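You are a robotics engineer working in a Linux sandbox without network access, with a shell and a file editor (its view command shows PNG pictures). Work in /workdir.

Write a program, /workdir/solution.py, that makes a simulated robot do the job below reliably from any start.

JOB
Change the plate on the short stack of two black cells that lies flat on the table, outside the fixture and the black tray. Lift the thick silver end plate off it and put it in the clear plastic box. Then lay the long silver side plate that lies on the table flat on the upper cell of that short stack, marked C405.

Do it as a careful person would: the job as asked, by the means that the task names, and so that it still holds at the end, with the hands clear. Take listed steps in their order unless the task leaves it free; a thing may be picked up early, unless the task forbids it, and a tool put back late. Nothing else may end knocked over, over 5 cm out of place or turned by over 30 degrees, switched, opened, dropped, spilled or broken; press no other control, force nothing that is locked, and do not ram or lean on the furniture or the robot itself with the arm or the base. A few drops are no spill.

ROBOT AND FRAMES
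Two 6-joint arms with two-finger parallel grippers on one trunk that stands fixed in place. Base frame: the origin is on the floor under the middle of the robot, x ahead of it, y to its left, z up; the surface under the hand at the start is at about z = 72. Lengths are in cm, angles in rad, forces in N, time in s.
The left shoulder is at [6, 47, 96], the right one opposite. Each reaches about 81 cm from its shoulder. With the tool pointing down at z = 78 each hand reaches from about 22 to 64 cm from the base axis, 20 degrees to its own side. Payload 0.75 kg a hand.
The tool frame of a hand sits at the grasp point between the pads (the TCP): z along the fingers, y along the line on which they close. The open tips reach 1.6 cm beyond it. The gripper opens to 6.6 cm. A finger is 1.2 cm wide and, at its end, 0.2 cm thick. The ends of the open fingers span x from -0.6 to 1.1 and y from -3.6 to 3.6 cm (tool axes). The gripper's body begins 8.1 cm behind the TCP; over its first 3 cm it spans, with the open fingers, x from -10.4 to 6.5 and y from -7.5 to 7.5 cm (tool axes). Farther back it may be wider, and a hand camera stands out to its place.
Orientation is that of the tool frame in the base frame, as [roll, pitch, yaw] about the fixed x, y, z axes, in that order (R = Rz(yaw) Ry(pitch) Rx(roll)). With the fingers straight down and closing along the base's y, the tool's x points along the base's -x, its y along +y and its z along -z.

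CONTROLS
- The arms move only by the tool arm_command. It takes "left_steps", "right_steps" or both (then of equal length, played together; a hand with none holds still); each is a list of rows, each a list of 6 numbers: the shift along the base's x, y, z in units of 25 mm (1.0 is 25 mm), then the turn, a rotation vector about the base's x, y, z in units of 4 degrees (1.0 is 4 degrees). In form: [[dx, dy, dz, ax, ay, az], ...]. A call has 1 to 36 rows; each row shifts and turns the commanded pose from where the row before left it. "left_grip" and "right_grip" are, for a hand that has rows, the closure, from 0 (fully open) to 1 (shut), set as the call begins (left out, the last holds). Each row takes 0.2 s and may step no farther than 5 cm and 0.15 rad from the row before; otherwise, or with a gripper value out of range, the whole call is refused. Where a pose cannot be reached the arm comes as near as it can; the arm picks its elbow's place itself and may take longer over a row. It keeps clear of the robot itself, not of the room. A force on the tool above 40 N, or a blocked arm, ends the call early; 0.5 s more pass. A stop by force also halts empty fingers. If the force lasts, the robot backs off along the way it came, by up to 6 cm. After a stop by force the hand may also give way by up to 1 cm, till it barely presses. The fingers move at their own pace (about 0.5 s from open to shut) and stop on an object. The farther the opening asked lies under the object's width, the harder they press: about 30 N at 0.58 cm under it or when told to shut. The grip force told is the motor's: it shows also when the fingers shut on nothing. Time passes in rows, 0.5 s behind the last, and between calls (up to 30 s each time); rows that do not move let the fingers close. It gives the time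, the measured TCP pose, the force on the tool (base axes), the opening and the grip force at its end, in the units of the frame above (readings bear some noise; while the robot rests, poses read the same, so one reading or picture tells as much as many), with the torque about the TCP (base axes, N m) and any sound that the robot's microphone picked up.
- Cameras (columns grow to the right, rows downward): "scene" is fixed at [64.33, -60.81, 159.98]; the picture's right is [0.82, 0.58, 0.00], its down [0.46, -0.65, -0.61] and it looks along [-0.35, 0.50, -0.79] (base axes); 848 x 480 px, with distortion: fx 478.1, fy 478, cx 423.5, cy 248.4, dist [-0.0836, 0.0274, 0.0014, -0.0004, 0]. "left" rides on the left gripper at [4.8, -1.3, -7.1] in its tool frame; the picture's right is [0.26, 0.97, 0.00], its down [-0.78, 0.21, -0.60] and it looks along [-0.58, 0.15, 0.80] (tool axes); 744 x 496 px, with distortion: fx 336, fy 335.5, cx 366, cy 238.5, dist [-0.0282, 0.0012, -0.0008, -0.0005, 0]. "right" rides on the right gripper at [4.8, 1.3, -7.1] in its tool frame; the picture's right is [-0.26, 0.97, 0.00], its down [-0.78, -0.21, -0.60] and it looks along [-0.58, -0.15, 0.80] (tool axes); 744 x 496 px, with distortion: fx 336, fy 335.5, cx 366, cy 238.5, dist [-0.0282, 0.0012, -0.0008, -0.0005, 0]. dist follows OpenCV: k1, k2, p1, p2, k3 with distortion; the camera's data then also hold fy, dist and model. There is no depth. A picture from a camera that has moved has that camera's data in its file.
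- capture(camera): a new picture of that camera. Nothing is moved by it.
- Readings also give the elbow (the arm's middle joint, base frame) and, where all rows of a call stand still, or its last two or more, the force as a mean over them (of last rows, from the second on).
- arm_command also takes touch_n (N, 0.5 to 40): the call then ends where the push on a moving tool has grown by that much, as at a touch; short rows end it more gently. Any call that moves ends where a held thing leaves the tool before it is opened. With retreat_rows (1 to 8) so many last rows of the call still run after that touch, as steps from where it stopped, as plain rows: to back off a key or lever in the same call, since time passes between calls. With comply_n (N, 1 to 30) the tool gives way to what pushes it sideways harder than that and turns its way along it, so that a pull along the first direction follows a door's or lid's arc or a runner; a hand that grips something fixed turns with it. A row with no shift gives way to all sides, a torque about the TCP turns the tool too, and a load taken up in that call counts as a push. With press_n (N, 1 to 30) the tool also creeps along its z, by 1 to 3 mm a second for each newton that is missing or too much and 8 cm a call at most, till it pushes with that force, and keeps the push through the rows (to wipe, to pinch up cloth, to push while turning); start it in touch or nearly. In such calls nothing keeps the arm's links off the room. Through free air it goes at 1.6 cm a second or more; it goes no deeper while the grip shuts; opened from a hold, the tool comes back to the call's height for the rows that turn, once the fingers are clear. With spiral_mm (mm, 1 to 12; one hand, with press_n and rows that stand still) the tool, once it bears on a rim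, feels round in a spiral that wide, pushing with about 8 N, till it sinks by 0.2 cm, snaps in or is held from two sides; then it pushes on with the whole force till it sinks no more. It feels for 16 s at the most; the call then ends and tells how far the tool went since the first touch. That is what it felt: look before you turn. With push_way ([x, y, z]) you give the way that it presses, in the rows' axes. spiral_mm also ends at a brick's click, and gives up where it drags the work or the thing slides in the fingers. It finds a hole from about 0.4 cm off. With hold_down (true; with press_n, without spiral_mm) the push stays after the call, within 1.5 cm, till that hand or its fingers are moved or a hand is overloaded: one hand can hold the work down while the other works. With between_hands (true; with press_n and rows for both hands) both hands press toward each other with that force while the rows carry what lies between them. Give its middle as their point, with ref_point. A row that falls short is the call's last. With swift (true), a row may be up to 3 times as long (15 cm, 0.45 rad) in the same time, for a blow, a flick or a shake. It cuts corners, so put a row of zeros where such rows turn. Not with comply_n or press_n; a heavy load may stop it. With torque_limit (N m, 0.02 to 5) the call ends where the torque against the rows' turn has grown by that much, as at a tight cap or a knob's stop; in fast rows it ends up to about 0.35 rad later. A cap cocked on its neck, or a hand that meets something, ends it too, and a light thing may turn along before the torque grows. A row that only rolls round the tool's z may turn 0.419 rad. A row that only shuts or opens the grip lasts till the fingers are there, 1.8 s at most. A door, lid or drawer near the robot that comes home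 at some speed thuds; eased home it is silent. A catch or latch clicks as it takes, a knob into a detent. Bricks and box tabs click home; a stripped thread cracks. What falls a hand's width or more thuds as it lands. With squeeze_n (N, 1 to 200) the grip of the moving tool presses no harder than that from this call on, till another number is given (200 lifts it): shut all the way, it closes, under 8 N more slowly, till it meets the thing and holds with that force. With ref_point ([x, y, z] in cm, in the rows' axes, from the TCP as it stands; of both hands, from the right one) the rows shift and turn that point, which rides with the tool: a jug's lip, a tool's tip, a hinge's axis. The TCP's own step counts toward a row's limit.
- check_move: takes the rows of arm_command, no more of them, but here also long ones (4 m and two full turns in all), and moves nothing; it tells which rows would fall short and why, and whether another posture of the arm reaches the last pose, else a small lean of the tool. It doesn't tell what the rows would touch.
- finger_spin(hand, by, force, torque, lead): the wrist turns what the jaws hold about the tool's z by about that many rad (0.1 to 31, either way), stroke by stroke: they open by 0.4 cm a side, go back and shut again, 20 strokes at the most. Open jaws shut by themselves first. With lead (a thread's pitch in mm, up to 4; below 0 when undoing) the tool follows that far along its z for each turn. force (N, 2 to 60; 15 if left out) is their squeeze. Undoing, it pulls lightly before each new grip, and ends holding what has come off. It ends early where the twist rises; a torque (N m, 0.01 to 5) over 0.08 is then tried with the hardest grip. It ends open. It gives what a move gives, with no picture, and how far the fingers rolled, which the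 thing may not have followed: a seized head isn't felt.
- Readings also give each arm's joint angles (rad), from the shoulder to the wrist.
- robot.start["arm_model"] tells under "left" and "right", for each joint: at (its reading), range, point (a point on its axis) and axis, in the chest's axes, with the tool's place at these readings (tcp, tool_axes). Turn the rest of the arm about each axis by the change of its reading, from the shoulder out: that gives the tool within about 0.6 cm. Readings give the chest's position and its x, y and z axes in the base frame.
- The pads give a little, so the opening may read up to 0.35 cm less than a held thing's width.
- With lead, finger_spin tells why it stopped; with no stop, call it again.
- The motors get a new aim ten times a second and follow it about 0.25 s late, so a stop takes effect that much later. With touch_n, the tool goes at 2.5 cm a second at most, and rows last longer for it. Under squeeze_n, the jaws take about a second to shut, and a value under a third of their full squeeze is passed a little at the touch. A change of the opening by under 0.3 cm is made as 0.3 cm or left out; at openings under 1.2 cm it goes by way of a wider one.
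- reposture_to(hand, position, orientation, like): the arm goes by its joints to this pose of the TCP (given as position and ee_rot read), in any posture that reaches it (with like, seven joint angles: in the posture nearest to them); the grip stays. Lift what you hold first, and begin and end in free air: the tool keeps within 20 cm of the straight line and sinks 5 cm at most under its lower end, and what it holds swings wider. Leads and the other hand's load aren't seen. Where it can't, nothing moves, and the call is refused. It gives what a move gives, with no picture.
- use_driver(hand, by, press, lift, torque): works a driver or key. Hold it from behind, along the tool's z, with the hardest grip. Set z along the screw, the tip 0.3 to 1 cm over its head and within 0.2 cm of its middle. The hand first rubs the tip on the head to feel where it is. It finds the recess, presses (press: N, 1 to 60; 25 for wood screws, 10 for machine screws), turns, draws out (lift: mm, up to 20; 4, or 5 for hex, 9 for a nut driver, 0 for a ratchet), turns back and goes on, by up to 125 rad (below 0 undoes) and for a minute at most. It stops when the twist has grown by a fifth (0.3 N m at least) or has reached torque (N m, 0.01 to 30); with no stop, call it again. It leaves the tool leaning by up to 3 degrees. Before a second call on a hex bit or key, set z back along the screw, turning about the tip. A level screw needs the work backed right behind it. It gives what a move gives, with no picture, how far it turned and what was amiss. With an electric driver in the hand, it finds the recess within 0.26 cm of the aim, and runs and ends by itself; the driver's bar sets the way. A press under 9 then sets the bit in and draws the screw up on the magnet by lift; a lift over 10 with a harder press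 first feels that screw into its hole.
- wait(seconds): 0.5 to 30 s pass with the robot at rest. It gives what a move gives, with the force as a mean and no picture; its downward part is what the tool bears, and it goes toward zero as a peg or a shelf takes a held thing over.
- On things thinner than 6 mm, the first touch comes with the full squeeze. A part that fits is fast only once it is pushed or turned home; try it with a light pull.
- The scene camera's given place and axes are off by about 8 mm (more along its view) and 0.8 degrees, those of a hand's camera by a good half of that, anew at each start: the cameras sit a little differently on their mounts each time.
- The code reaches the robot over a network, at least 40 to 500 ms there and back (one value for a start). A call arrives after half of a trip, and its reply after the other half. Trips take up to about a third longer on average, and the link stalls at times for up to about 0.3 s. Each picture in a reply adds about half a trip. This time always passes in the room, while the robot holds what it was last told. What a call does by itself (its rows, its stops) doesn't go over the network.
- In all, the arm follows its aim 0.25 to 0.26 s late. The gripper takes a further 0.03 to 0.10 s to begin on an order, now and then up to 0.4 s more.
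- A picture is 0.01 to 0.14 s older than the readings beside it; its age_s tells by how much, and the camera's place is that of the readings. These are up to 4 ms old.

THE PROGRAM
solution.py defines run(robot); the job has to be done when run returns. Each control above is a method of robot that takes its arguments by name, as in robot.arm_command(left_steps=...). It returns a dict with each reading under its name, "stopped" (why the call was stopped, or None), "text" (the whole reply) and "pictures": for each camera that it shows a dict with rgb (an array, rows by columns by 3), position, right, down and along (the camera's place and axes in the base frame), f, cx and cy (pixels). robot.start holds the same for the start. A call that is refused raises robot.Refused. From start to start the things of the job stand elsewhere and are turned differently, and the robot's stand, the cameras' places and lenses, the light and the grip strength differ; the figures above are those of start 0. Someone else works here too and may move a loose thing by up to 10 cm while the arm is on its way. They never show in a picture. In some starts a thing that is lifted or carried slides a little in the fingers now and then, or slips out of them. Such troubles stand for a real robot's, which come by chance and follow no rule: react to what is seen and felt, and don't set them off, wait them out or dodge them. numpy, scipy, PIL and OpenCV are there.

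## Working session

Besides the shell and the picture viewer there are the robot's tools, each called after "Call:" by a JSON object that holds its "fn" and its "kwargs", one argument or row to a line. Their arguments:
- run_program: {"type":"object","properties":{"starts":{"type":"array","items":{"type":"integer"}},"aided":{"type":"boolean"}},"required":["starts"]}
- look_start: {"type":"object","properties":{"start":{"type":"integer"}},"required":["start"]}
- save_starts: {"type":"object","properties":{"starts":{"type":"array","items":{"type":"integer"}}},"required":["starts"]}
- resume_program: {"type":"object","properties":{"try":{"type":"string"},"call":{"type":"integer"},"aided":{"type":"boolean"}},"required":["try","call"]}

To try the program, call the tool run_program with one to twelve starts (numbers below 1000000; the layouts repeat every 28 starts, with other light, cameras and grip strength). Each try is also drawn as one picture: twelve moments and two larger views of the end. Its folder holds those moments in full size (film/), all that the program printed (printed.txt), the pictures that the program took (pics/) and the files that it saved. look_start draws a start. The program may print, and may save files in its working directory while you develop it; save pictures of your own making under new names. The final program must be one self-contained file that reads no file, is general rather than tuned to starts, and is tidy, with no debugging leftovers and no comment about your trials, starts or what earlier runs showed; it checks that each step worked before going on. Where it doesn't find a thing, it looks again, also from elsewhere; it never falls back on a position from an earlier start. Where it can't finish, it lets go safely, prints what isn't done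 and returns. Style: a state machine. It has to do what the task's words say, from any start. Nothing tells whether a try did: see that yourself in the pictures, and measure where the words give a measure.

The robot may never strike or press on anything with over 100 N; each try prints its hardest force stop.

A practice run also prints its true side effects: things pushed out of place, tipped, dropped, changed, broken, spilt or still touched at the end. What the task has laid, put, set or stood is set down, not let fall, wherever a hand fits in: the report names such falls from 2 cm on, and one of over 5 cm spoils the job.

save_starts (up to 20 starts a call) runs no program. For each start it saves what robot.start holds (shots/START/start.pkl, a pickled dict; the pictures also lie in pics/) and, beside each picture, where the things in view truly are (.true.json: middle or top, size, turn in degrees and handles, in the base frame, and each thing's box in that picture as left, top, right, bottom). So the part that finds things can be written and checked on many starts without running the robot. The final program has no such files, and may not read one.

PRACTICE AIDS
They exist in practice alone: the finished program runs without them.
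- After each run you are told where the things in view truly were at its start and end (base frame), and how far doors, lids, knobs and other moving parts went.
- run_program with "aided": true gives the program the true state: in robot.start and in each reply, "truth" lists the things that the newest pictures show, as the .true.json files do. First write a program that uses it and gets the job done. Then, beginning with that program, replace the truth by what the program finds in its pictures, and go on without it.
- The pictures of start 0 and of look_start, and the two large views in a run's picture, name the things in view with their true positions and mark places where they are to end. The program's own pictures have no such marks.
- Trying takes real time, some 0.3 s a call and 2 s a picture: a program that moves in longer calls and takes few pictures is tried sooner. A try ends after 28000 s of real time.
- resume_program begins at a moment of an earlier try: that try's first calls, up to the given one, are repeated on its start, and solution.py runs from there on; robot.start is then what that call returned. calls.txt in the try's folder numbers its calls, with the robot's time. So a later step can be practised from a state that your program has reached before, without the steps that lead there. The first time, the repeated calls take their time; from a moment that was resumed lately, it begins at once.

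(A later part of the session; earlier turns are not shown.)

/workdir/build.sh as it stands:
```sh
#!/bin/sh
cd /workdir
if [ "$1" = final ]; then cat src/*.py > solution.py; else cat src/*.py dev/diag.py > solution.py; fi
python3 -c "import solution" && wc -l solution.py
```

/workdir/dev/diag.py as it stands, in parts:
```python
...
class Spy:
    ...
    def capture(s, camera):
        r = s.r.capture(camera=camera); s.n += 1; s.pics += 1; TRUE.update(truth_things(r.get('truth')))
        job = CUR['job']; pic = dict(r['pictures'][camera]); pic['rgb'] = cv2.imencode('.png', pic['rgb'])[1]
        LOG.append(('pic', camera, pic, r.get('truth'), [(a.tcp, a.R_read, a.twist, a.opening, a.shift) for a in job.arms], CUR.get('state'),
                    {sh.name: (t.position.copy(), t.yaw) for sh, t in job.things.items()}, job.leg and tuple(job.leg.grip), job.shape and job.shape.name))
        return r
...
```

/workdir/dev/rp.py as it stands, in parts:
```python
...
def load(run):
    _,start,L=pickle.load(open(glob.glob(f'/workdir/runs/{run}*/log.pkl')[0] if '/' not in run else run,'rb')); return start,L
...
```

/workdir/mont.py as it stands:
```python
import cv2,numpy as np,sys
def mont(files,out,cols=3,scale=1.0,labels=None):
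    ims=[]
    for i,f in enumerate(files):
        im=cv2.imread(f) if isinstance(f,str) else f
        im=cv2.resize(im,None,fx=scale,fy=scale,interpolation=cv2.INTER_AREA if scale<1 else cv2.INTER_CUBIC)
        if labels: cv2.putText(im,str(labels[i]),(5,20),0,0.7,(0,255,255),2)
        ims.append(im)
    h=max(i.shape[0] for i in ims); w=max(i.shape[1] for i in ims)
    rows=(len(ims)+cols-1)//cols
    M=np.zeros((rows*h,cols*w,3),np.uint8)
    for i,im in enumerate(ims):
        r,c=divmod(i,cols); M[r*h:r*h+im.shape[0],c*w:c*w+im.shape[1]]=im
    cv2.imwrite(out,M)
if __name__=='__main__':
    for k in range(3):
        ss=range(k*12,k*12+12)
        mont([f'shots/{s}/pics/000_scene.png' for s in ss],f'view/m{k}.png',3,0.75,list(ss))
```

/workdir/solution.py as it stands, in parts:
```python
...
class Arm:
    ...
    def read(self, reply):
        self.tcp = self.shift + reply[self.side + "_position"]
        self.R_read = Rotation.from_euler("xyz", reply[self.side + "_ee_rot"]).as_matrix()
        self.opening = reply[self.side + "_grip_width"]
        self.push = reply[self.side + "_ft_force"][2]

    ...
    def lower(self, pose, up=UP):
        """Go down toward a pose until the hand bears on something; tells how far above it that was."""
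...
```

Call:
{"fn": "run_program", "kwargs": {
  "starts": [128,129,130,131,132,133,134,135,136,137,138,139],
  "aided": false
}}

```text
start 128: the program ran to its end; ended at 2498 s after 740 calls; force stops 0; side effects: end plate was dropped, not set down; end plate was let fall 20 cm into its place; picture: runs/048_start128/film.png
truly, at the start (base frame, cm): end plate middle [59.8, -3.0, 82.0], turned -90.0 degrees; reject box middle [43.0, -25.0, 80.1], turned 0.0 degrees; side plate middle [42.5, 28.3, 72.8], turned 91.0 degrees; battery cell middle [58.0, -2.8, 78.7], turned 0.0 degrees
truly, at the end (base frame, cm): end plate middle [33.4, 3.1, 73.0], turned -114.0 degrees; reject box middle [43.0, -25.1, 80.1], turned 0.0 degrees; side plate middle [42.5, 28.3, 72.8], turned 91.0 degrees; battery cell middle [58.1, -2.8, 78.7], turned 0.0 degrees
truly, parts that move: tall yellow clamp slides from 0 (shut) to 20 (open) mm: 0 at the start, 0 to 0 on the way, 0 at the end; red stop button slides from 0 (shut) to 8 (open) mm: 0 at the start, 0 to 0 on the way, 0 at the end; short yellow clamp slides from 0 (shut) to 20 (open) mm: 0 at the start, 0 to 0 on the way, 0 at the end; near black pusher slides from 0 (shut) to 20 (open) mm: 0 at the start, 0 to 0 on the way, 0 at the end; rear clamp switch turns from 0 (shut) to 90 (open) degrees: 0 at the start, 0 to 0 on the way, 0 at the end; front clamp switch turns from 0 (shut) to 90 (open) degrees: 0 at the start, 0 to 0 on the way, 0 at the end
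Setback: the part slipped out of the fingers.
Setback: the end plate isn't to be seen.
Setback: the end plate isn't to be seen.
Setback: the end plate isn't to be seen.
Setback: the end plate isn't where it was.
Setback: the end plate isn't to be seen.
Setback: the end plate isn't where it was.
Setback: the end plate isn't to be seen.
Setback: the end plate isn't to be seen.
Setback: the end plate isn't to be seen.
Setback: the end plate isn't to be seen.
Setback: the end plate isn't to be seen.
Setback: the end plate isn't to be seen.
Setback: the end plate isn't to be seen.
Not done: the end plate isn't in the box.
Not done: the side plate isn't laid on the stack.

start 129: the program ran to its end; ended at 376 s after 150 calls; force stops 0; side effects: none; picture: runs/048_start129/film.png
truly, at the start (base frame, cm): end plate middle [54.8, -3.0, 82.0], turned -90.0 degrees; reject box middle [40.1, -29.0, 80.1], turned 4.0 degrees; side plate middle [57.9, 21.2, 72.8], turned 87.0 degrees; battery cell middle [53.0, -2.8, 78.7], turned 0.0 degrees; battery cell middle [53.0, -2.8, 74.2], turned 0.0 degrees
truly, at the end (base frame, cm): end plate middle [41.0, -28.9, 73.4], turned -176.0 degrees; reject box middle [40.1, -29.0, 80.1], turned 4.0 degrees; side plate middle [53.3, -3.2, 81.8], turned -3.0 degrees; battery cell middle [53.0, -2.8, 78.7], turned 0.0 degrees
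truly, parts that move: tall yellow clamp slides from 0 (shut) to 20 (open) mm: 0 at the start, 0 to 0 on the way, 0 at the end; red stop button slides from 0 (shut) to 8 (open) mm: 0 at the start, 0 to 0 on the way, 0 at the end; short yellow clamp slides from 0 (shut) to 20 (open) mm: 0 at the start, 0 to 0 on the way, 0 at the end; near black pusher slides from 0 (shut) to 20 (open) mm: 0 at the start, 0 to 0 on the way, 0 at the end; rear clamp switch turns from 0 (shut) to 90 (open) degrees: 0 at the start, 0 to 0 on the way, 0 at the end; front clamp switch turns from 0 (shut) to 90 (open) degrees: 0 at the start, 0 to 0 on the way, 0 at the end; side clamp switch turns from 0 (shut) to 90 (open) degrees: 0 at the start, 0 to 0 on the way, 0 at the end
Setback: the side plate isn't under the hand.
The end plate is in the box and the side plate lies on the stack.

start 130: the program ran to its end; ended at 462 s after 185 calls; force stops 0; side effects: none; picture: runs/048_start130/film.png
truly, at the start (base frame, cm): end plate middle [54.8, -3.0, 82.0], turned -90.0 degrees; reject box middle [38.0, -25.0, 80.1], turned 0.0 degrees; side plate middle [38.5, 20.2, 72.8], turned -111.0 degrees; battery cell middle [53.0, -2.8, 78.7], turned 0.0 degrees; battery cell middle [53.0, -2.8, 74.2], turned 0.0 degrees
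truly, at the end (base frame, cm): end plate middle [37.7, -25.4, 73.4], turned 3.0 degrees; reject box middle [38.0, -25.0, 80.1], turned 0.0 degrees; side plate middle [53.4, -3.3, 81.8], turned -6.0 degrees; battery cell middle [53.0, -2.8, 78.7], turned 0.0 degrees
truly, parts that move: red stop button slides from 0 (shut) to 8 (open) mm: 0 at the start, 0 to 0 on the way, 0 at the end; rear clamp switch turns from 0 (shut) to 90 (open) degrees: 0 at the start, 0 to 0 on the way, 0 at the end; front clamp switch turns from 0 (shut) to 90 (open) degrees: 0 at the start, 0 to 0 on the way, 0 at the end; side clamp switch turns from 0 (shut) to 90 (open) degrees: 0 at the start, 0 to 0 on the way, 0 at the end; console power switch turns from 0 (shut) to 90 (open) degrees: 90 at the start, 90 to 90 on the way, 90 at the end; tall yellow clamp slides from 0 (shut) to 20 (open) mm: 0 at the start, 0 to 0 on the way, 0 at the end; short yellow clamp slides from 0 (shut) to 20 (open) mm: 0 at the start, 0 to 0 on the way, 0 at the end; near black pusher slides from 0 (shut) to 20 (open) mm: 0 at the start, 0 to 0 on the way, 0 at the end
Setback: the part slipped out of the fingers.
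Setback: the part slipped out of the fingers.
Setback: the part slipped out of the fingers.
The end plate is in the box and the side plate lies on the stack.

start 131: the program ran to its end; ended at 297 s after 131 calls; force stops 0; side effects: none; picture: runs/048_start131/film.png
truly, at the start (base frame, cm): end plate middle [59.8, 2.0, 82.0], turned -90.0 degrees; reject box middle [43.0, -20.0, 80.1], turned 0.0 degrees; side plate middle [60.7, 26.6, 72.8], turned 179.0 degrees; battery cell middle [58.0, 2.2, 78.7], turned 0.0 degrees; battery cell middle [58.0, 2.2, 74.2], turned 0.0 degrees
truly, at the end (base frame, cm): end plate middle [49.6, -21.5, 73.4], turned -1.0 degrees; reject box middle [49.2, -21.0, 80.1], turned 1.0 degrees; side plate middle [58.1, 1.3, 81.8], turned -179.0 degrees; battery cell middle [58.0, 2.2, 78.7], turned 0.0 degrees
truly, parts that move: tall yellow clamp slides from 0 (shut) to 20 (open) mm: 0 at the start, 0 to 0 on the way, 0 at the end; short yellow clamp slides from 0 (shut) to 20 (open) mm: 0 at the start, 0 to 0 on the way, 0 at the end; near black pusher slides from 0 (shut) to 20 (open) mm: 0 at the start, 0 to 0 on the way, 0 at the end; red stop button slides from 0 (shut) to 8 (open) mm: 0 at the start, 0 to 0 on the way, 0 at the end; rear clamp switch turns from 0 (shut) to 90 (open) degrees: 0 at the start, 0 to 0 on the way, 0 at the end; front clamp switch turns from 0 (shut) to 90 (open) degrees: 0 at the start, 0 to 0 on the way, 0 at the end; side clamp switch turns from 0 (shut) to 90 (open) degrees: 0 at the start, 0 to 0 on the way, 0 at the end; blue reset button slides from 0 (shut) to 4 (open) mm: -0 at the start, -0 to -0 on the way, -0 at the end
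The end plate is in the box and the side plate lies on the stack.

start 132: the program ran to its end; ended at 326 s after 143 calls; force stops 0; side effects: none; picture: runs/048_start132/film.png
truly, at the start (base frame, cm): end plate middle [54.8, -3.0, 82.0], turned -90.0 degrees; reject box middle [43.5, -25.9, 80.1], turned -1.0 degrees; side plate middle [46.6, 32.0, 72.8], turned -27.0 degrees; battery cell middle [53.0, -2.8, 78.7], turned 0.0 degrees; battery cell middle [53.0, -2.8, 74.2], turned 0.0 degrees
truly, at the end (base frame, cm): end plate middle [37.2, -27.0, 73.4], turned 177.0 degrees; reject box middle [37.0, -26.8, 80.1], turned -1.0 degrees; side plate middle [53.3, -3.1, 81.8], turned 173.0 degrees; battery cell middle [53.0, -2.8, 78.7], turned 0.0 degrees
truly, parts that move: red stop button slides from 0 (shut) to 8 (open) mm: 0 at the start, 0 to 0 on the way, 0 at the end; rear clamp switch turns from 0 (shut) to 90 (open) degrees: 0 at the start, 0 to 0 on the way, 0 at the end; front clamp switch turns from 0 (shut) to 90 (open) degrees: 0 at the start, 0 to 0 on the way, 0 at the end; side clamp switch turns from 0 (shut) to 90 (open) degrees: 0 at the start, 0 to 0 on the way, 0 at the end; blue reset button slides from 0 (shut) to 4 (open) mm: -0 at the start, -0 to -0 on the way, -0 at the end; console power switch turns from 0 (shut) to 90 (open) degrees: 90 at the start, 90 to 90 on the way, 90 at the end; tall yellow clamp slides from 0 (shut) to 20 (open) mm: 0 at the start, 0 to 0 on the way, 0 at the end; short yellow clamp slides from 0 (shut) to 20 (open) mm: 0 at the start, 0 to 0 on the way, 0 at the end
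The end plate is in the box and the side plate lies on the stack.

start 133: the program ran to its end; ended at 477 s after 187 calls; force stops 0; side effects: none; picture: runs/048_start133/film.png
truly, at the start (base frame, cm): end plate middle [54.8, -8.0, 82.0], turned -90.0 degrees; reject box middle [38.0, -30.0, 80.1], turned 0.0 degrees; side plate middle [34.8, 23.2, 72.8], turned 7.0 degrees; battery cell middle [53.0, -7.8, 78.7], turned 0.0 degrees; battery cell middle [53.0, -7.8, 74.2], turned 0.0 degrees
truly, at the end (base frame, cm): end plate middle [37.7, -30.5, 73.4], turned 180.0 degrees; reject box middle [38.0, -30.0, 80.1], turned 0.0 degrees; side plate middle [52.5, -8.2, 81.8], turned 167.0 degrees; battery cell middle [53.1, -7.8, 78.7], turned 0.0 degrees
truly, parts that move: front clamp switch turns from 0 (shut) to 90 (open) degrees: 0 at the start, 0 to 0 on the way, 0 at the end; side clamp switch turns from 0 (shut) to 90 (open) degrees: 0 at the start, 0 to 0 on the way, 0 at the end; blue reset button slides from 0 (shut) to 4 (open) mm: -0 at the start, -0 to -0 on the way, -0 at the end; console power switch turns from 0 (shut) to 90 (open) degrees: 90 at the start, 90 to 90 on the way, 90 at the end; red stop button slides from 0 (shut) to 8 (open) mm: 0 at the start, 0 to 0 on the way, 0 at the end; rear clamp switch turns from 0 (shut) to 90 (open) degrees: 0 at the start, 0 to 0 on the way, 0 at the end; tall yellow clamp slides from 0 (shut) to 20 (open) mm: 0 at the start, 0 to 0 on the way, 0 at the end; short yellow clamp slides from 0 (shut) to 20 (open) mm: 0 at the start, 0 to 0 on the way, 0 at the end
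Setback: the part slipped out of the fingers.
Setback: the part slipped out of the fingers.
The end plate is in the box and the side plate lies on the stack.

start 134: the program ran to its end; ended at 404 s after 166 calls; force stops 0; side effects: none; picture: runs/048_start134/film.png
truly, at the start (base frame, cm): end plate middle [59.8, -8.0, 82.0], turned -90.0 degrees; reject box middle [42.4, -33.6, 80.1], turned -4.0 degrees; side plate middle [65.7, 16.3, 72.8], turned -1.0 degrees; battery cell middle [58.0, -7.8, 78.7], turned 0.0 degrees
truly, at the end (base frame, cm): end plate middle [41.4, -33.9, 73.4], turned 175.0 degrees; reject box middle [42.4, -33.6, 80.1], turned -4.0 degrees; side plate middle [57.1, -8.1, 81.8], turned -179.0 degrees; battery cell middle [58.0, -7.8, 78.7], turned 0.0 degrees
truly, parts that move: tall yellow clamp slides from 0 (shut) to 20 (open) mm: 0 at the start, 0 to 0 on the way, 0 at the end; short yellow clamp slides from 0 (shut) to 20 (open) mm: 0 at the start, 0 to 0 on the way, 0 at the end; near black pusher slides from 0 (shut) to 20 (open) mm: 0 at the start, 0 to 0 on the way, 0 at the end; red stop button slides from 0 (shut) to 8 (open) mm: 0 at the start, 0 to 0 on the way, 0 at the end; rear clamp switch turns from 0 (shut) to 90 (open) degrees: 0 at the start, 0 to 0 on the way, 0 at the end; front clamp switch turns from 0 (shut) to 90 (open) degrees: 0 at the start, 0 to 0 on the way, 0 at the end; side clamp switch turns from 0 (shut) to 90 (open) degrees: 0 at the start, 0 to 0 on the way, 0 at the end; blue reset button slides from 0 (shut) to 4 (open) mm: -0 at the start, -0 to -0 on the way, -0 at the end
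Setback: the part slipped out of the fingers.
The end plate is in the box and the side plate lies on the stack.

start 135: the program ran to its end; ended at 363 s after 146 calls; force stops 0; side effects: none; picture: runs/048_start135/film.png
truly, at the start (base frame, cm): end plate middle [54.7, -8.0, 82.0], turned -90.0 degrees; reject box middle [34.9, -35.0, 80.1], turned 177.0 degrees; side plate middle [35.9, 17.1, 72.8], turned -174.0 degrees; battery cell middle [53.0, -7.8, 78.7], turned 0.0 degrees; battery cell middle [53.0, -7.8, 74.2], turned 0.0 degrees
truly, at the end (base frame, cm): end plate middle [36.0, -35.3, 73.4], turned 178.0 degrees; reject box middle [34.9, -35.0, 80.1], turned 177.0 degrees; side plate middle [53.1, -8.2, 81.8], turned -2.0 degrees; battery cell middle [53.0, -7.8, 78.7], turned 0.0 degrees
truly, parts that move: tall yellow clamp slides from 0 (shut) to 20 (open) mm: 0 at the start, 0 to 0 on the way, 0 at the end; short yellow clamp slides from 0 (shut) to 20 (open) mm: 0 at the start, 0 to 0 on the way, 0 at the end; near black pusher slides from 0 (shut) to 20 (open) mm: 0 at the start, 0 to 0 on the way, 0 at the end; red stop button slides from 0 (shut) to 8 (open) mm: 0 at the start, 0 to 0 on the way, 0 at the end; rear clamp switch turns from 0 (shut) to 90 (open) degrees: 0 at the start, 0 to 0 on the way, 0 at the end; front clamp switch turns from 0 (shut) to 90 (open) degrees: 0 at the start, 0 to 0 on the way, 0 at the end
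Setback: the fingers hold the side plate in the wrong place.
The end plate is in the box and the side plate lies on the stack.

start 136: the program ran to its end; ended at 368 s after 161 calls; force stops 1, the hardest at 40 N; side effects: none; picture: runs/048_start136/film.png
truly, at the start (base frame, cm): end plate middle [59.8, -3.0, 82.0], turned -90.0 degrees; reject box middle [43.8, -28.9, 80.1], turned 9.0 degrees; side plate middle [59.5, 23.1, 72.8], turned -56.0 degrees; battery cell middle [58.0, -2.8, 78.7], turned 0.0 degrees
truly, at the end (base frame, cm): end plate middle [44.0, -28.8, 73.4], turned -170.0 degrees; reject box middle [43.8, -28.9, 80.1], turned 9.0 degrees; side plate middle [57.8, -3.1, 81.8], turned -13.0 degrees; battery cell middle [58.0, -2.8, 78.7], turned 0.0 degrees
truly, parts that move: red stop button slides from 0 (shut) to 8 (open) mm: 0 at the start, 0 to 0 on the way, 0 at the end; rear clamp switch turns from 0 (shut) to 90 (open) degrees: 0 at the start, 0 to 0 on the way, 0 at the end; front clamp switch turns from 0 (shut) to 90 (open) degrees: 0 at the start, 0 to 0 on the way, 0 at the end; side clamp switch turns from 0 (shut) to 90 (open) degrees: 0 at the start, 0 to 0 on the way, 0 at the end; console power switch turns from 0 (shut) to 90 (open) degrees: 90 at the start, 90 to 90 on the way, 90 at the end; tall yellow clamp slides from 0 (shut) to 20 (open) mm: 0 at the start, 0 to 0 on the way, 0 at the end; short yellow clamp slides from 0 (shut) to 20 (open) mm: 0 at the start, 0 to 0 on the way, 0 at the end; near black pusher slides from 0 (shut) to 20 (open) mm: 0 at the start, 0 to 0 on the way, 0 at the end
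Setback: the fingers landed on something.
The end plate is in the box and the side plate lies on the stack.

start 137: the program ran to its end; ended at 237 s after 98 calls; force stops 1, the hardest at 40 N; side effects: none; picture: runs/048_start137/film.png
truly, at the start (base frame, cm): end plate middle [59.8, 2.0, 82.0], turned -90.0 degrees; reject box middle [45.1, -24.0, 80.1], turned -5.0 degrees; side plate middle [41.5, 26.4, 72.8], turned 35.0 degrees; battery cell middle [58.0, 2.2, 78.7], turned 0.0 degrees
truly, at the end (base frame, cm): end plate middle [47.4, -24.1, 73.4], turned 175.0 degrees; reject box middle [45.1, -24.0, 80.1], turned -5.0 degrees; side plate middle [58.4, 2.0, 81.8], turned -3.0 degrees; battery cell middle [58.0, 2.2, 78.7], turned 0.0 degrees
truly, parts that move: tall yellow clamp slides from 0 (shut) to 20 (open) mm: 0 at the start, 0 to 0 on the way, 0 at the end; short yellow clamp slides from 0 (shut) to 20 (open) mm: 0 at the start, 0 to 0 on the way, 0 at the end; near black pusher slides from 0 (shut) to 20 (open) mm: 0 at the start, 0 to 0 on the way, 0 at the end; red stop button slides from 0 (shut) to 8 (open) mm: 0 at the start, 0 to 0 on the way, 0 at the end; rear clamp switch turns from 0 (shut) to 90 (open) degrees: 0 at the start, 0 to 0 on the way, 0 at the end; front clamp switch turns from 0 (shut) to 90 (open) degrees: 0 at the start, 0 to 0 on the way, 0 at the end; side clamp switch turns from 0 (shut) to 90 (open) degrees: 0 at the start, 0 to 0 on the way, 0 at the end
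The end plate is in the box and the side plate lies on the stack.

start 138: the program ran to its end; ended at 304 s after 119 calls; force stops 0; side effects: none; picture: runs/048_start138/film.png
truly, at the start (base frame, cm): end plate middle [54.8, -8.0, 82.0], turned -90.0 degrees; reject box middle [38.0, -30.0, 80.1], turned 0.0 degrees; side plate middle [45.5, 13.3, 72.8], turned 13.0 degrees; battery cell middle [53.0, -7.8, 78.7], turned 0.0 degrees; battery cell middle [53.0, -7.8, 74.2], turned 0.0 degrees
truly, at the end (base frame, cm): end plate middle [38.8, -29.7, 73.4], turned -179.0 degrees; reject box middle [38.0, -30.0, 80.1], turned 0.0 degrees; side plate middle [53.2, -7.8, 81.8], turned -174.0 degrees; battery cell middle [53.0, -7.8, 78.7], turned 0.0 degrees
truly, parts that move: tall yellow clamp slides from 0 (shut) to 20 (open) mm: 0 at the start, 0 to 0 on the way, 0 at the end; short yellow clamp slides from 0 (shut) to 20 (open) mm: 0 at the start, 0 to 0 on the way, 0 at the end; near black pusher slides from 0 (shut) to 20 (open) mm: 0 at the start, 0 to 0 on the way, 0 at the end; red stop button slides from 0 (shut) to 8 (open) mm: 0 at the start, 0 to 0 on the way, 0 at the end; rear clamp switch turns from 0 (shut) to 90 (open) degrees: 0 at the start, 0 to 0 on the way, 0 at the end; front clamp switch turns from 0 (shut) to 90 (open) degrees: 0 at the start, 0 to 0 on the way, 0 at the end; side clamp switch turns from 0 (shut) to 90 (open) degrees: 0 at the start, 0 to 0 on the way, 0 at the end; blue reset button slides from 0 (shut) to 4 (open) mm: -0 at the start, -0 to -0 on the way, -0 at the end
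The end plate is in the box and the side plate lies on the stack.

start 139: the program ran to its end; ended at 331 s after 131 calls; force stops 0; side effects: none; picture: runs/048_start139/film.png
truly, at the start (base frame, cm): end plate middle [49.8, -3.0, 82.0], turned -90.0 degrees; reject box middle [34.9, -28.8, 80.1], turned 4.0 degrees; side plate middle [30.4, 33.6, 72.8], turned -82.0 degrees; battery cell middle [48.0, -2.8, 78.7], turned 0.0 degrees; battery cell middle [48.0, -2.8, 74.2], turned 0.0 degrees; red stop button middle [45.1, 46.8, 79.1], slid to 0.0 (shut 0.0, open 0.8)
truly, at the end (base frame, cm): end plate middle [35.2, -28.6, 73.4], turned -174.0 degrees; reject box middle [34.9, -28.8, 80.1], turned 4.0 degrees; side plate middle [48.4, -3.1, 81.8], turned 2.0 degrees; battery cell middle [48.0, -2.8, 78.7], turned 0.0 degrees
truly, parts that move: red stop button slides from 0 (shut) to 8 (open) mm: 0 at the start, 0 to 0 on the way, 0 at the end; tall yellow clamp slides from 0 (shut) to 20 (open) mm: 0 at the start, 0 to 0 on the way, 0 at the end; short yellow clamp slides from 0 (shut) to 20 (open) mm: 0 at the start, 0 to 0 on the way, 0 at the end; near black pusher slides from 0 (shut) to 20 (open) mm: 0 at the start, 0 to 0 on the way, 0 at the end; rear clamp switch turns from 0 (shut) to 90 (open) degrees: 0 at the start, 0 to 0 on the way, 0 at the end; front clamp switch turns from 0 (shut) to 90 (open) degrees: 0 at the start, 0 to 0 on the way, 0 at the end; side clamp switch turns from 0 (shut) to 90 (open) degrees: 0 at the start, 0 to 0 on the way, 0 at the end; blue reset button slides from 0 (shut) to 4 (open) mm: -0 at the start, -0 to -0 on the way, -0 at the end
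Setback: the side plate isn't under the hand.
The end plate is in the box and the side plate lies on the stack.
```

View /workdir/runs/048_start128/film.png

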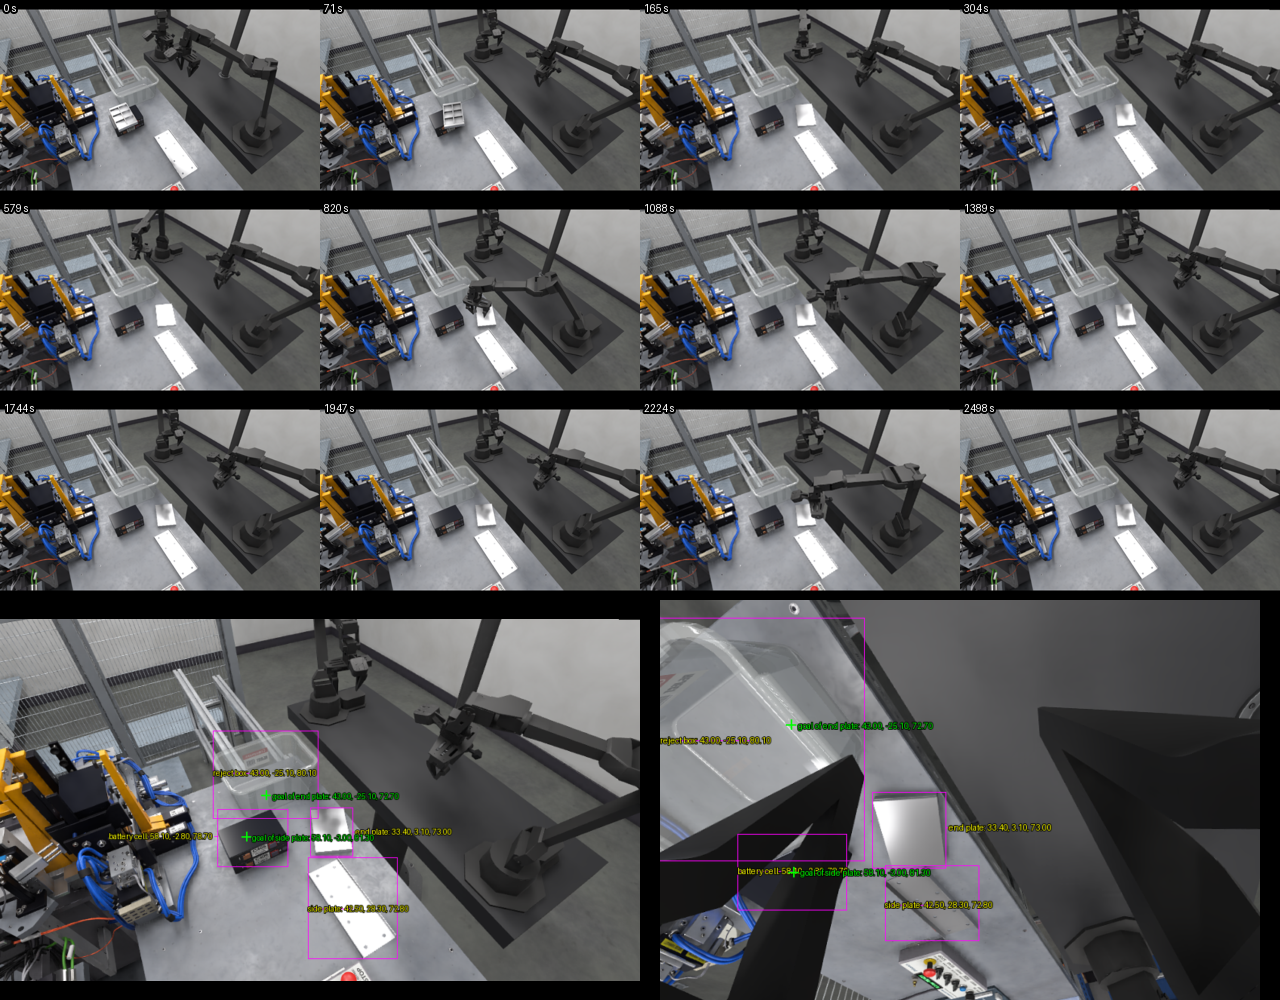

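```bash
cd /workdir; ls runs/048_start128 | head; ls runs/048_start128/pics | head -24 | tr '\n' ' '; echo; head -75 runs/048_start128/calls.txt | cut -c1-170 | tail -50
```

```text
calls.txt
film
film.png
pics
printed.txt
solution.py
000_left.json 000_left.png 000_right.json 000_right.png 000_scene.json 000_scene.png 007_scene.json 007_scene.png 011_scene.json 011_scene.png 012_left.json 012_left.png 016_left.json 016_left.png 027_scene.json 027_scene.png 036_scene.json 036_scene.png 040_scene.json 040_scene.png 041_right.json 041_right.png 045_right.json 045_right.png 
26 66.0 s arm_command
27 70.4 s arm_command
28 70.6 s capture
29 77.7 s arm_command
30 79.8 s arm_command
31 80.0 s capture
32 82.0 s capture
33 93.2 s arm_command
34 96.1 s arm_command
35 96.3 s capture
36 101.3 s arm_command
37 103.0 s arm_command
38 104.2 s arm_command
39 105.3 s arm_command
40 106.4 s arm_command
41 107.5 s arm_command
42 108.7 s arm_command
43 110.3 s arm_command
44 110.5 s capture
45 114.6 s arm_command
46 118.8 s arm_command
47 121.4 s arm_command
48 124.5 s arm_command
49 126.2 s arm_command
50 127.8 s arm_command
51 129.7 s arm_command
52 131.4 s arm_command
53 135.1 s arm_command
54 135.2 s capture
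55 140.0 s arm_command
56 141.7 s arm_command
57 141.9 s capture
58 153.3 s arm_command
59 154.2 s arm_command
60 154.4 s capture
61 165.4 s arm_command
62 166.3 s arm_command
63 166.5 s capture
64 175.8 s arm_command
65 178.2 s arm_command
66 178.4 s capture
67 189.6 s arm_command
68 192.5 s arm_command
69 195.0 s arm_command
70 196.9 s arm_command
71 197.0 s capture
72 207.9 s arm_command
73 210.0 s arm_command
74 213.2 s arm_command
75 214.9 s arm_command
```

```bash
cd /workdir; cat > dev/probe.py <<'EOF'
import numpy as np
def run(robot):
    s = robot.start
    for k in ('t','stopped','right_position','right_ee_rot','right_ft_force','right_grip_width','right_grip_force','left_position','left_grip_width'):
        print(k, s.get(k))
    print([l for l in s.get('text','').split('\n') if 'sound' in l.lower() or 'heard' in l.lower()])
    r = robot.capture(camera='scene')
    for t in r.get('truth') or []:
        if t['name'] in ('end plate',): print({k: t[k] for k in t if k in ('centre','yaw','tilt','foot_top_z')})
    robot.capture(camera='right')
EOF
cp dev/probe.py solution.py; ls runs/048_start128/pics | grep png | head -16 | tr '\n' ' '; head -30 runs/048_start128/calls.txt | tr '\n' ';'
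```

```text
000_left.png 000_right.png 000_scene.png 007_scene.png 011_scene.png 012_left.png 016_left.png 027_scene.png 036_scene.png 040_scene.png 041_right.png 045_right.png 056_scene.png 069_scene.png 072_right.png 076_right.png 1 4.5 s arm_command;2 6.1 s arm_command;3 10.6 s arm_command;4 12.3 s arm_command;5 12.5 s capture;6 19.8 s arm_command;7 21.9 s arm_command;8 22.1 s capture;9 24.1 s capture;10 35.4 s arm_command;11 37.9 s arm_command;12 38.1 s capture;13 42.9 s arm_command;14 45.0 s arm_command;15 46.5 s arm_command;16 47.5 s arm_command;17 48.6 s arm_command;18 49.7 s arm_command;19 50.8 s arm_command;20 52.5 s arm_command;21 52.6 s capture;22 57.3 s arm_command;23 59.8 s arm_command;24 61.5 s arm_command;25 63.1 s arm_command;26 66.0 s arm_command;27 70.4 s arm_command;28 70.6 s capture;29 77.7 s arm_command;30 79.8 s arm_command;
```

Call:
{"fn": "resume_program", "kwargs": {
  "try": "048_start128",
  "call": 46,
  "aided": true
}}

```text
start 128: the program ran to its end; ended at 119 s after 2 calls; force stops 0; side effects: end plate is still touched; picture: runs/049_start128/film.png
truly, at the start (base frame, cm): end plate middle [59.8, -3.0, 82.0], turned -90.0 degrees; reject box middle [43.0, -25.0, 80.1], turned 0.0 degrees; side plate middle [42.5, 28.3, 72.8], turned 91.0 degrees; battery cell middle [58.0, -2.8, 78.7], turned 0.0 degrees
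truly, at the end (base frame, cm): end plate middle [43.6, -0.7, 83.7], turned -125.0 degrees; reject box middle [43.0, -25.0, 80.1], turned 0.0 degrees; side plate middle [42.5, 28.3, 72.8], turned 91.0 degrees; battery cell middle [58.0, -2.8, 78.7], turned 0.0 degrees; battery cell middle [58.0, -2.8, 74.2], turned 0.0 degrees
truly, parts that move: tall yellow clamp slides from 0 (shut) to 20 (open) mm: 0 at the start, 0 to 0 on the way, 0 at the end; red stop button slides from 0 (shut) to 8 (open) mm: 0 at the start, 0 to 0 on the way, 0 at the end; short yellow clamp slides from 0 (shut) to 20 (open) mm: 0 at the start, 0 to 0 on the way, 0 at the end; near black pusher slides from 0 (shut) to 20 (open) mm: 0 at the start, 0 to 0 on the way, 0 at the end; rear clamp switch turns from 0 (shut) to 90 (open) degrees: 0 at the start, 0 to 0 on the way, 0 at the end
t 118.8
stopped None
right_position [43.45, 0.21, 84.89]
right_ee_rot [-3.049, 0.522, -2.065]
right_ft_force [16.8, 20.0, -10.7]
right_grip_width 0.58
right_grip_force 23.1
left_position [13.03, 23.31, 108.47]
left_grip_width 6.58
[]
{'centre': [43.6, -0.7, 83.7], 'yaw': -125.0, 'tilt': 1, 'foot_top_z': [82.6, 84.9]}
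```

Call:
{"fn": "resume_program", "kwargs": {
  "try": "048_start128",
  "call": 48,
  "aided": true
}}

```text
start 128: the program ran to its end; ended at 127 s after 2 calls; force stops 0; side effects: end plate is still touched; picture: runs/050_start128/film.png
truly, at the start (base frame, cm): end plate middle [59.8, -3.0, 82.0], turned -90.0 degrees; reject box middle [43.0, -25.0, 80.1], turned 0.0 degrees; side plate middle [42.5, 28.3, 72.8], turned 91.0 degrees; battery cell middle [58.0, -2.8, 78.7], turned 0.0 degrees
truly, at the end (base frame, cm): end plate middle [40.0, -24.7, 97.5], turned -179.0 degrees; reject box middle [43.0, -25.0, 80.1], turned 0.0 degrees; side plate middle [42.5, 28.3, 72.8], turned 91.0 degrees; battery cell middle [58.0, -2.8, 78.7], turned 0.0 degrees; battery cell middle [58.0, -2.8, 74.2], turned 0.0 degrees
t 126.1
stopped None
right_position [40.83, -24.26, 99.28]
right_ee_rot [-3.011, 0.609, -2.991]
right_ft_force [12.4, 12.3, -6.0]
right_grip_width 0.58
right_grip_force 23.1
left_position [13.03, 23.31, 108.49]
left_grip_width 6.58
[]
{'centre': [40.0, -24.7, 97.5], 'yaw': -179.0, 'tilt': 3, 'foot_top_z': [96.0, 98.9]}
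```

Call:
{"fn": "resume_program", "kwargs": {
  "try": "048_start128",
  "call": 50,
  "aided": true
}}

```text
start 128: the program ran to its end; ended at 130 s after 2 calls; force stops 0; side effects: end plate was dropped, not set down; end plate was let fall 24 cm into its place; picture: runs/051_start128/film.png
truly, at the start (base frame, cm): end plate middle [59.8, -3.0, 82.0], turned -90.0 degrees; reject box middle [43.0, -25.0, 80.1], turned 0.0 degrees; side plate middle [42.5, 28.3, 72.8], turned 91.0 degrees; battery cell middle [58.0, -2.8, 78.7], turned 0.0 degrees
truly, at the end (base frame, cm): end plate middle [39.9, -24.9, 73.4], turned -179.0 degrees; reject box middle [43.0, -25.0, 80.1], turned 0.0 degrees; side plate middle [42.5, 28.3, 72.8], turned 91.0 degrees; battery cell middle [58.0, -2.8, 78.7], turned 0.0 degrees; battery cell middle [58.0, -2.8, 74.2], turned 0.0 degrees
t 129.5
stopped None
right_position [39.72, -25.83, 106.14]
right_ee_rot [-3.021, 0.623, -2.995]
right_ft_force [0.7, 1.3, -8.7]
right_grip_width 1.38
right_grip_force 0.0
left_position [13.03, 23.32, 108.5]
left_grip_width 6.58
[]
{'centre': [39.9, -24.9, 73.4], 'yaw': -179.0, 'tilt': 0, 'foot_top_z': [72.4, 74.4]}
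```

Call:
{"fn": "resume_program", "kwargs": {
  "try": "048_start128",
  "call": 49,
  "aided": true
}}

```text
start 128: the program ran to its end; ended at 128 s after 2 calls; force stops 0; side effects: end plate was dropped, not set down; end plate was let fall 24 cm into its place; picture: runs/052_start128/film.png
truly, at the start (base frame, cm): end plate middle [59.8, -3.0, 82.0], turned -90.0 degrees; reject box middle [43.0, -25.0, 80.1], turned 0.0 degrees; side plate middle [42.5, 28.3, 72.8], turned 91.0 degrees; battery cell middle [58.0, -2.8, 78.7], turned 0.0 degrees
truly, at the end (base frame, cm): end plate middle [39.9, -24.9, 73.4], turned -179.0 degrees; reject box middle [43.0, -25.0, 80.1], turned 0.0 degrees; side plate middle [42.5, 28.3, 72.8], turned 91.0 degrees; battery cell middle [58.0, -2.8, 78.7], turned 0.0 degrees; battery cell middle [58.0, -2.8, 74.2], turned 0.0 degrees
t 127.8
stopped None
right_position [40.83, -24.44, 99.94]
right_ee_rot [-3.023, 0.623, -3.0]
right_ft_force [8.4, 11.1, 0.9]
right_grip_width 1.38
right_grip_force 0.1
left_position [13.03, 23.32, 108.49]
left_grip_width 6.58
['heard: thud']
{'centre': [39.9, -24.9, 73.4], 'yaw': -179.0, 'tilt': 0, 'foot_top_z': [72.4, 74.4]}
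```

```bash
cd /workdir; ./build.sh final; md5sum solution.py; cat > dev/q13.py <<'EOF'
exec(open('/workdir/dev/rp.py').read())
import os
tot=collections=0
from collections import Counter
holds=Counter(); rows=[]
for d in sorted(glob.glob('/workdir/runs/0[34]*_start*/log.pkl')):
    run=d.split('/')[-2]
    try: start,L=load(d)
    except Exception as e: continue
    t0=None; shape=None; state=None; prev=None; path=0; z0=0; w=0
    for e in L:
        if e[0]=='pic': shape=e[8]; state=e[5]; continue
        s=e[1]; r=e[4]; wd=r[s+'_grip_width']; F=r[s+'_grip_force']; p=np.array(r[s+'_position'])
        if t0 is None and F>12 and wd>0.07: t0=r['t']; prev=p; path=0; z0=p[2]; w=wd; holds[shape]+=1; zmax=p[2]; continue
        if t0 is not None:
            path+=np.linalg.norm(p-prev); prev=p; zmax=max(zmax,p[2])
            if wd<0.07 and F>5:
                print(run,shape,'w %.2f F %.0f'%(w,F),'held %.1fs path %.1f dz %.1f'%(r['t']-t0,path,p[2]-z0),'force',r[s+'_ft_force'],(r['stopped'] or '')[:60]); t0=None
            elif F<5: t0=None
print(holds)
EOF
python3 dev/q13.py | cut -c1-190
```

```text
1532 solution.py
df35588968e2693105bedab7dcd695b0  solution.py
030_start19 side plate w 0.14 F 24 held 4.8s path 4.5 dz 3.9 force [-1.0, 0.5, 1.0] stopped in row 3 (left hand): the held thing left the tool; 
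030_start19 side plate w 0.14 F 26 held 15.6s path 25.1 dz 1.9 force [2.1, -1.7, 0.0] stopped in row 3 (left hand): the held thing left the tool; 
030_start23 end plate w 0.58 F 25 held 8.1s path 4.5 dz 2.6 force [-2.3, -1.7, -0.8] stopped in row 19 (right hand): the held thing left the tool
030_start23 side plate w 0.14 F 26 held 5.6s path 4.7 dz 2.7 force [2.3, -1.7, 0.1] stopped in row 5 (left hand): the held thing left the tool; 
030_start23 side plate w 0.14 F 24 held 9.4s path 16.0 dz 14.0 force [2.7, -2.3, 0.5] stopped in row 18 (left hand): the held thing left the tool;
030_start24 side plate w 0.15 F 26 held 11.6s path 8.7 dz 6.4 force [-16.6, 9.6, -0.3] stopped in row 2 (left hand): the held thing left the tool; 
030_start25 end plate w 0.55 F 24 held 7.1s path 5.7 dz 3.7 force [-4.4, 3.6, -1.3] stopped in row 9 (left hand): the held thing left the tool; 
031_start33 end plate w 0.62 F 17 held 8.9s path 10.8 dz 2.1 force [-2.3, -3.3, -0.7] stopped in row 20 (right hand): the held thing left the tool
032_start40 end plate w 0.58 F 23 held 13.2s path 34.5 dz 16.6 force [-0.7, -4.2, -2.7] stopped in row 12 (right hand): the held thing left the tool
032_start40 end plate w 0.58 F 22 held 6.5s path 14.6 dz 12.9 force [0.4, 0.0, 1.0] stopped in row 5 (right hand): the held thing left the tool;
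032_start40 side plate w 0.15 F 21 held 7.1s path 11.3 dz 9.2 force [-3.2, 2.0, -1.0] stopped in row 5 (left hand): the held thing left the tool; 
032_start40 side plate w 0.15 F 21 held 2.5s path 11.3 dz 10.2 force [-2.3, 1.8, -0.9] stopped in row 6 (left hand): the held thing left the tool; 
032_start40 side plate w 0.15 F 21 held 5.9s path 4.3 dz 4.0 force [0.0, 0.3, -1.4] stopped in row 3 (left hand): the held thing left the tool; 
032_start41 side plate w 0.16 F 24 held 8.2s path 16.0 dz 14.6 force [3.1, 3.1, 1.3] stopped in row 7 (right hand): the held thing left the tool;
032_start46 side plate w 0.14 F 26 held 9.0s path 23.5 dz 19.9 force [-11.2, 5.9, -3.3] stopped in row 4 (left hand): the held thing left the tool; 
032_start46 side plate w 0.14 F 25 held 5.9s path 3.7 dz 2.6 force [7.3, -3.4, -1.3] stopped in row 7 (left hand): the held thing left the tool; 
032_start46 side plate w 0.14 F 26 held 6.6s path 10.5 dz 9.5 force [-1.4, 2.3, 1.1] stopped in row 5 (left hand): the held thing left the tool; 
032_start46 side plate w 0.14 F 23 held 24.4s path 38.2 dz 18.3 force [3.0, -3.6, 0.9] stopped in row 9 (left hand): the held thing left the tool; 
032_start51 end plate w 0.59 F 14 held 7.1s path 5.2 dz 3.1 force [-2.6, -2.1, -0.4] stopped in row 14 (right hand): the held thing left the tool
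033_start53 end plate w 0.59 F 22 held 26.9s path 63.0 dz 11.4 force [-6.8, -2.9, -2.3] stopped in row 6 (right hand): the held thing left the tool;
033_start55 end plate w 0.59 F 24 held 8.3s path 3.8 dz 2.7 force [-4.2, -3.0, -0.8] stopped in row 12 (right hand): the held thing left the tool
033_start55 end plate w 0.57 F 25 held 24.4s path 69.4 dz -6.5 force [1.3, -1.4, 0.4] stopped in row 3 (right hand): the held thing left the tool;
033_start61 end plate w 0.58 F 24 held 11.0s path 7.5 dz 2.1 force [-12.4, -8.9, -1.4] stopped in row 25 (right hand): the held thing left the tool
033_start62 end plate w 0.59 F 20 held 9.4s path 7.0 dz 3.8 force [-2.5, -1.7, 0.0] stopped in row 20 (right hand): the held thing left the tool
033_start62 end plate w 0.58 F 20 held 12.2s path 26.7 dz 15.4 force [6.1, 4.6, 3.9] stopped in row 10 (right hand): the held thing left the tool
035_start55 end plate w 0.57 F 26 held 15.0s path 30.6 dz 16.3 force [-2.1, -3.0, -2.3] stopped in row 11 (right hand): the held thing left the tool
035_start62 side plate w 0.16 F 18 held 9.1s path 11.0 dz 10.3 force [4.4, -4.2, 2.4] stopped in row 6 (left hand): the held thing left the tool; 
035_start64 side plate w 0.14 F 24 held 7.5s path 3.6 dz 2.8 force [1.6, -1.2, 0.0] stopped in row 7 (left hand): the held thing left the tool; 
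035_start64 side plate w 0.14 F 26 held 8.2s path 13.0 dz 12.3 force [-1.5, -0.1, 1.1] stopped in row 6 (right hand): the held thing left the tool;
035_start66 end plate w 0.58 F 24 held 23.3s path 49.5 dz 15.5 force [-3.7, -2.9, -2.3] stopped in row 14 (right hand): the held thing left the tool
035_start66 side plate w 0.14 F 24 held 8.8s path 15.0 dz 13.0 force [0.2, 2.2, -0.5] stopped in row 7 (left hand): the held thing left the tool; 
035_start67 end plate w 0.58 F 24 held 30.0s path 69.3 dz -1.2 force [4.6, 3.8, 1.9] stopped in row 10 (right hand): the held thing left the tool
036_start55 side plate w 0.16 F 26 held 11.9s path 12.4 dz 11.2 force [-5.4, 5.0, -0.8] stopped in row 11 (left hand): the held thing left the tool;
039_start72 end plate w 0.57 F 22 held 9.3s path 9.7 dz 3.7 force [-6.8, -7.2, -2.9] stopped in row 15 (right hand): the held thing left the tool
039_start72 end plate w 0.57 F 22 held 6.9s path 5.0 dz 3.7 force [-1.4, -1.0, -0.1] stopped in row 5 (right hand): the held thing left the tool;
039_start72 side plate w 0.16 F 19 held 11.3s path 15.8 dz 14.9 force [0.4, -1.2, 0.8] stopped in row 8 (left hand): the held thing left the tool; 
039_start78 side plate w 0.15 F 26 held 10.0s path 3.2 dz 2.4 force [-7.8, 6.4, 1.9] stopped in row 6 (left hand): the held thing left the tool; 
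039_start79 side plate w 0.15 F 23 held 29.4s path 26.4 dz 9.6 force [4.4, -5.4, 0.8] stopped in row 4 (left hand): the held thing left the tool; 
046_start109 end plate w 0.57 F 26 held 9.8s path 9.7 dz 0.7 force [-0.4, 0.5, -8.9] 
046_start109 side plate w 0.15 F 23 held 9.7s path 5.8 dz 5.0 force [3.4, -0.3, -1.1] stopped in row 6 (left hand): the held thing left the tool; 
046_start113 side plate w 0.14 F 25 held 6.7s path 4.4 dz 3.6 force [0.7, -1.1, 0.7] stopped in row 3 (left hand): the held thing left the tool; 
046_start114 side plate w 0.14 F 24 held 8.6s path 13.7 dz 13.1 force [-1.1, 2.2, -0.1] stopped in row 6 (left hand): the held thing left the tool; 
046_start114 side plate w 0.14 F 23 held 8.6s path 13.4 dz 12.9 force [-0.6, 1.1, -0.3] stopped in row 6 (left hand): the held thing left the tool; 
Counter({'end plate': 198, 'side plate': 168})
```

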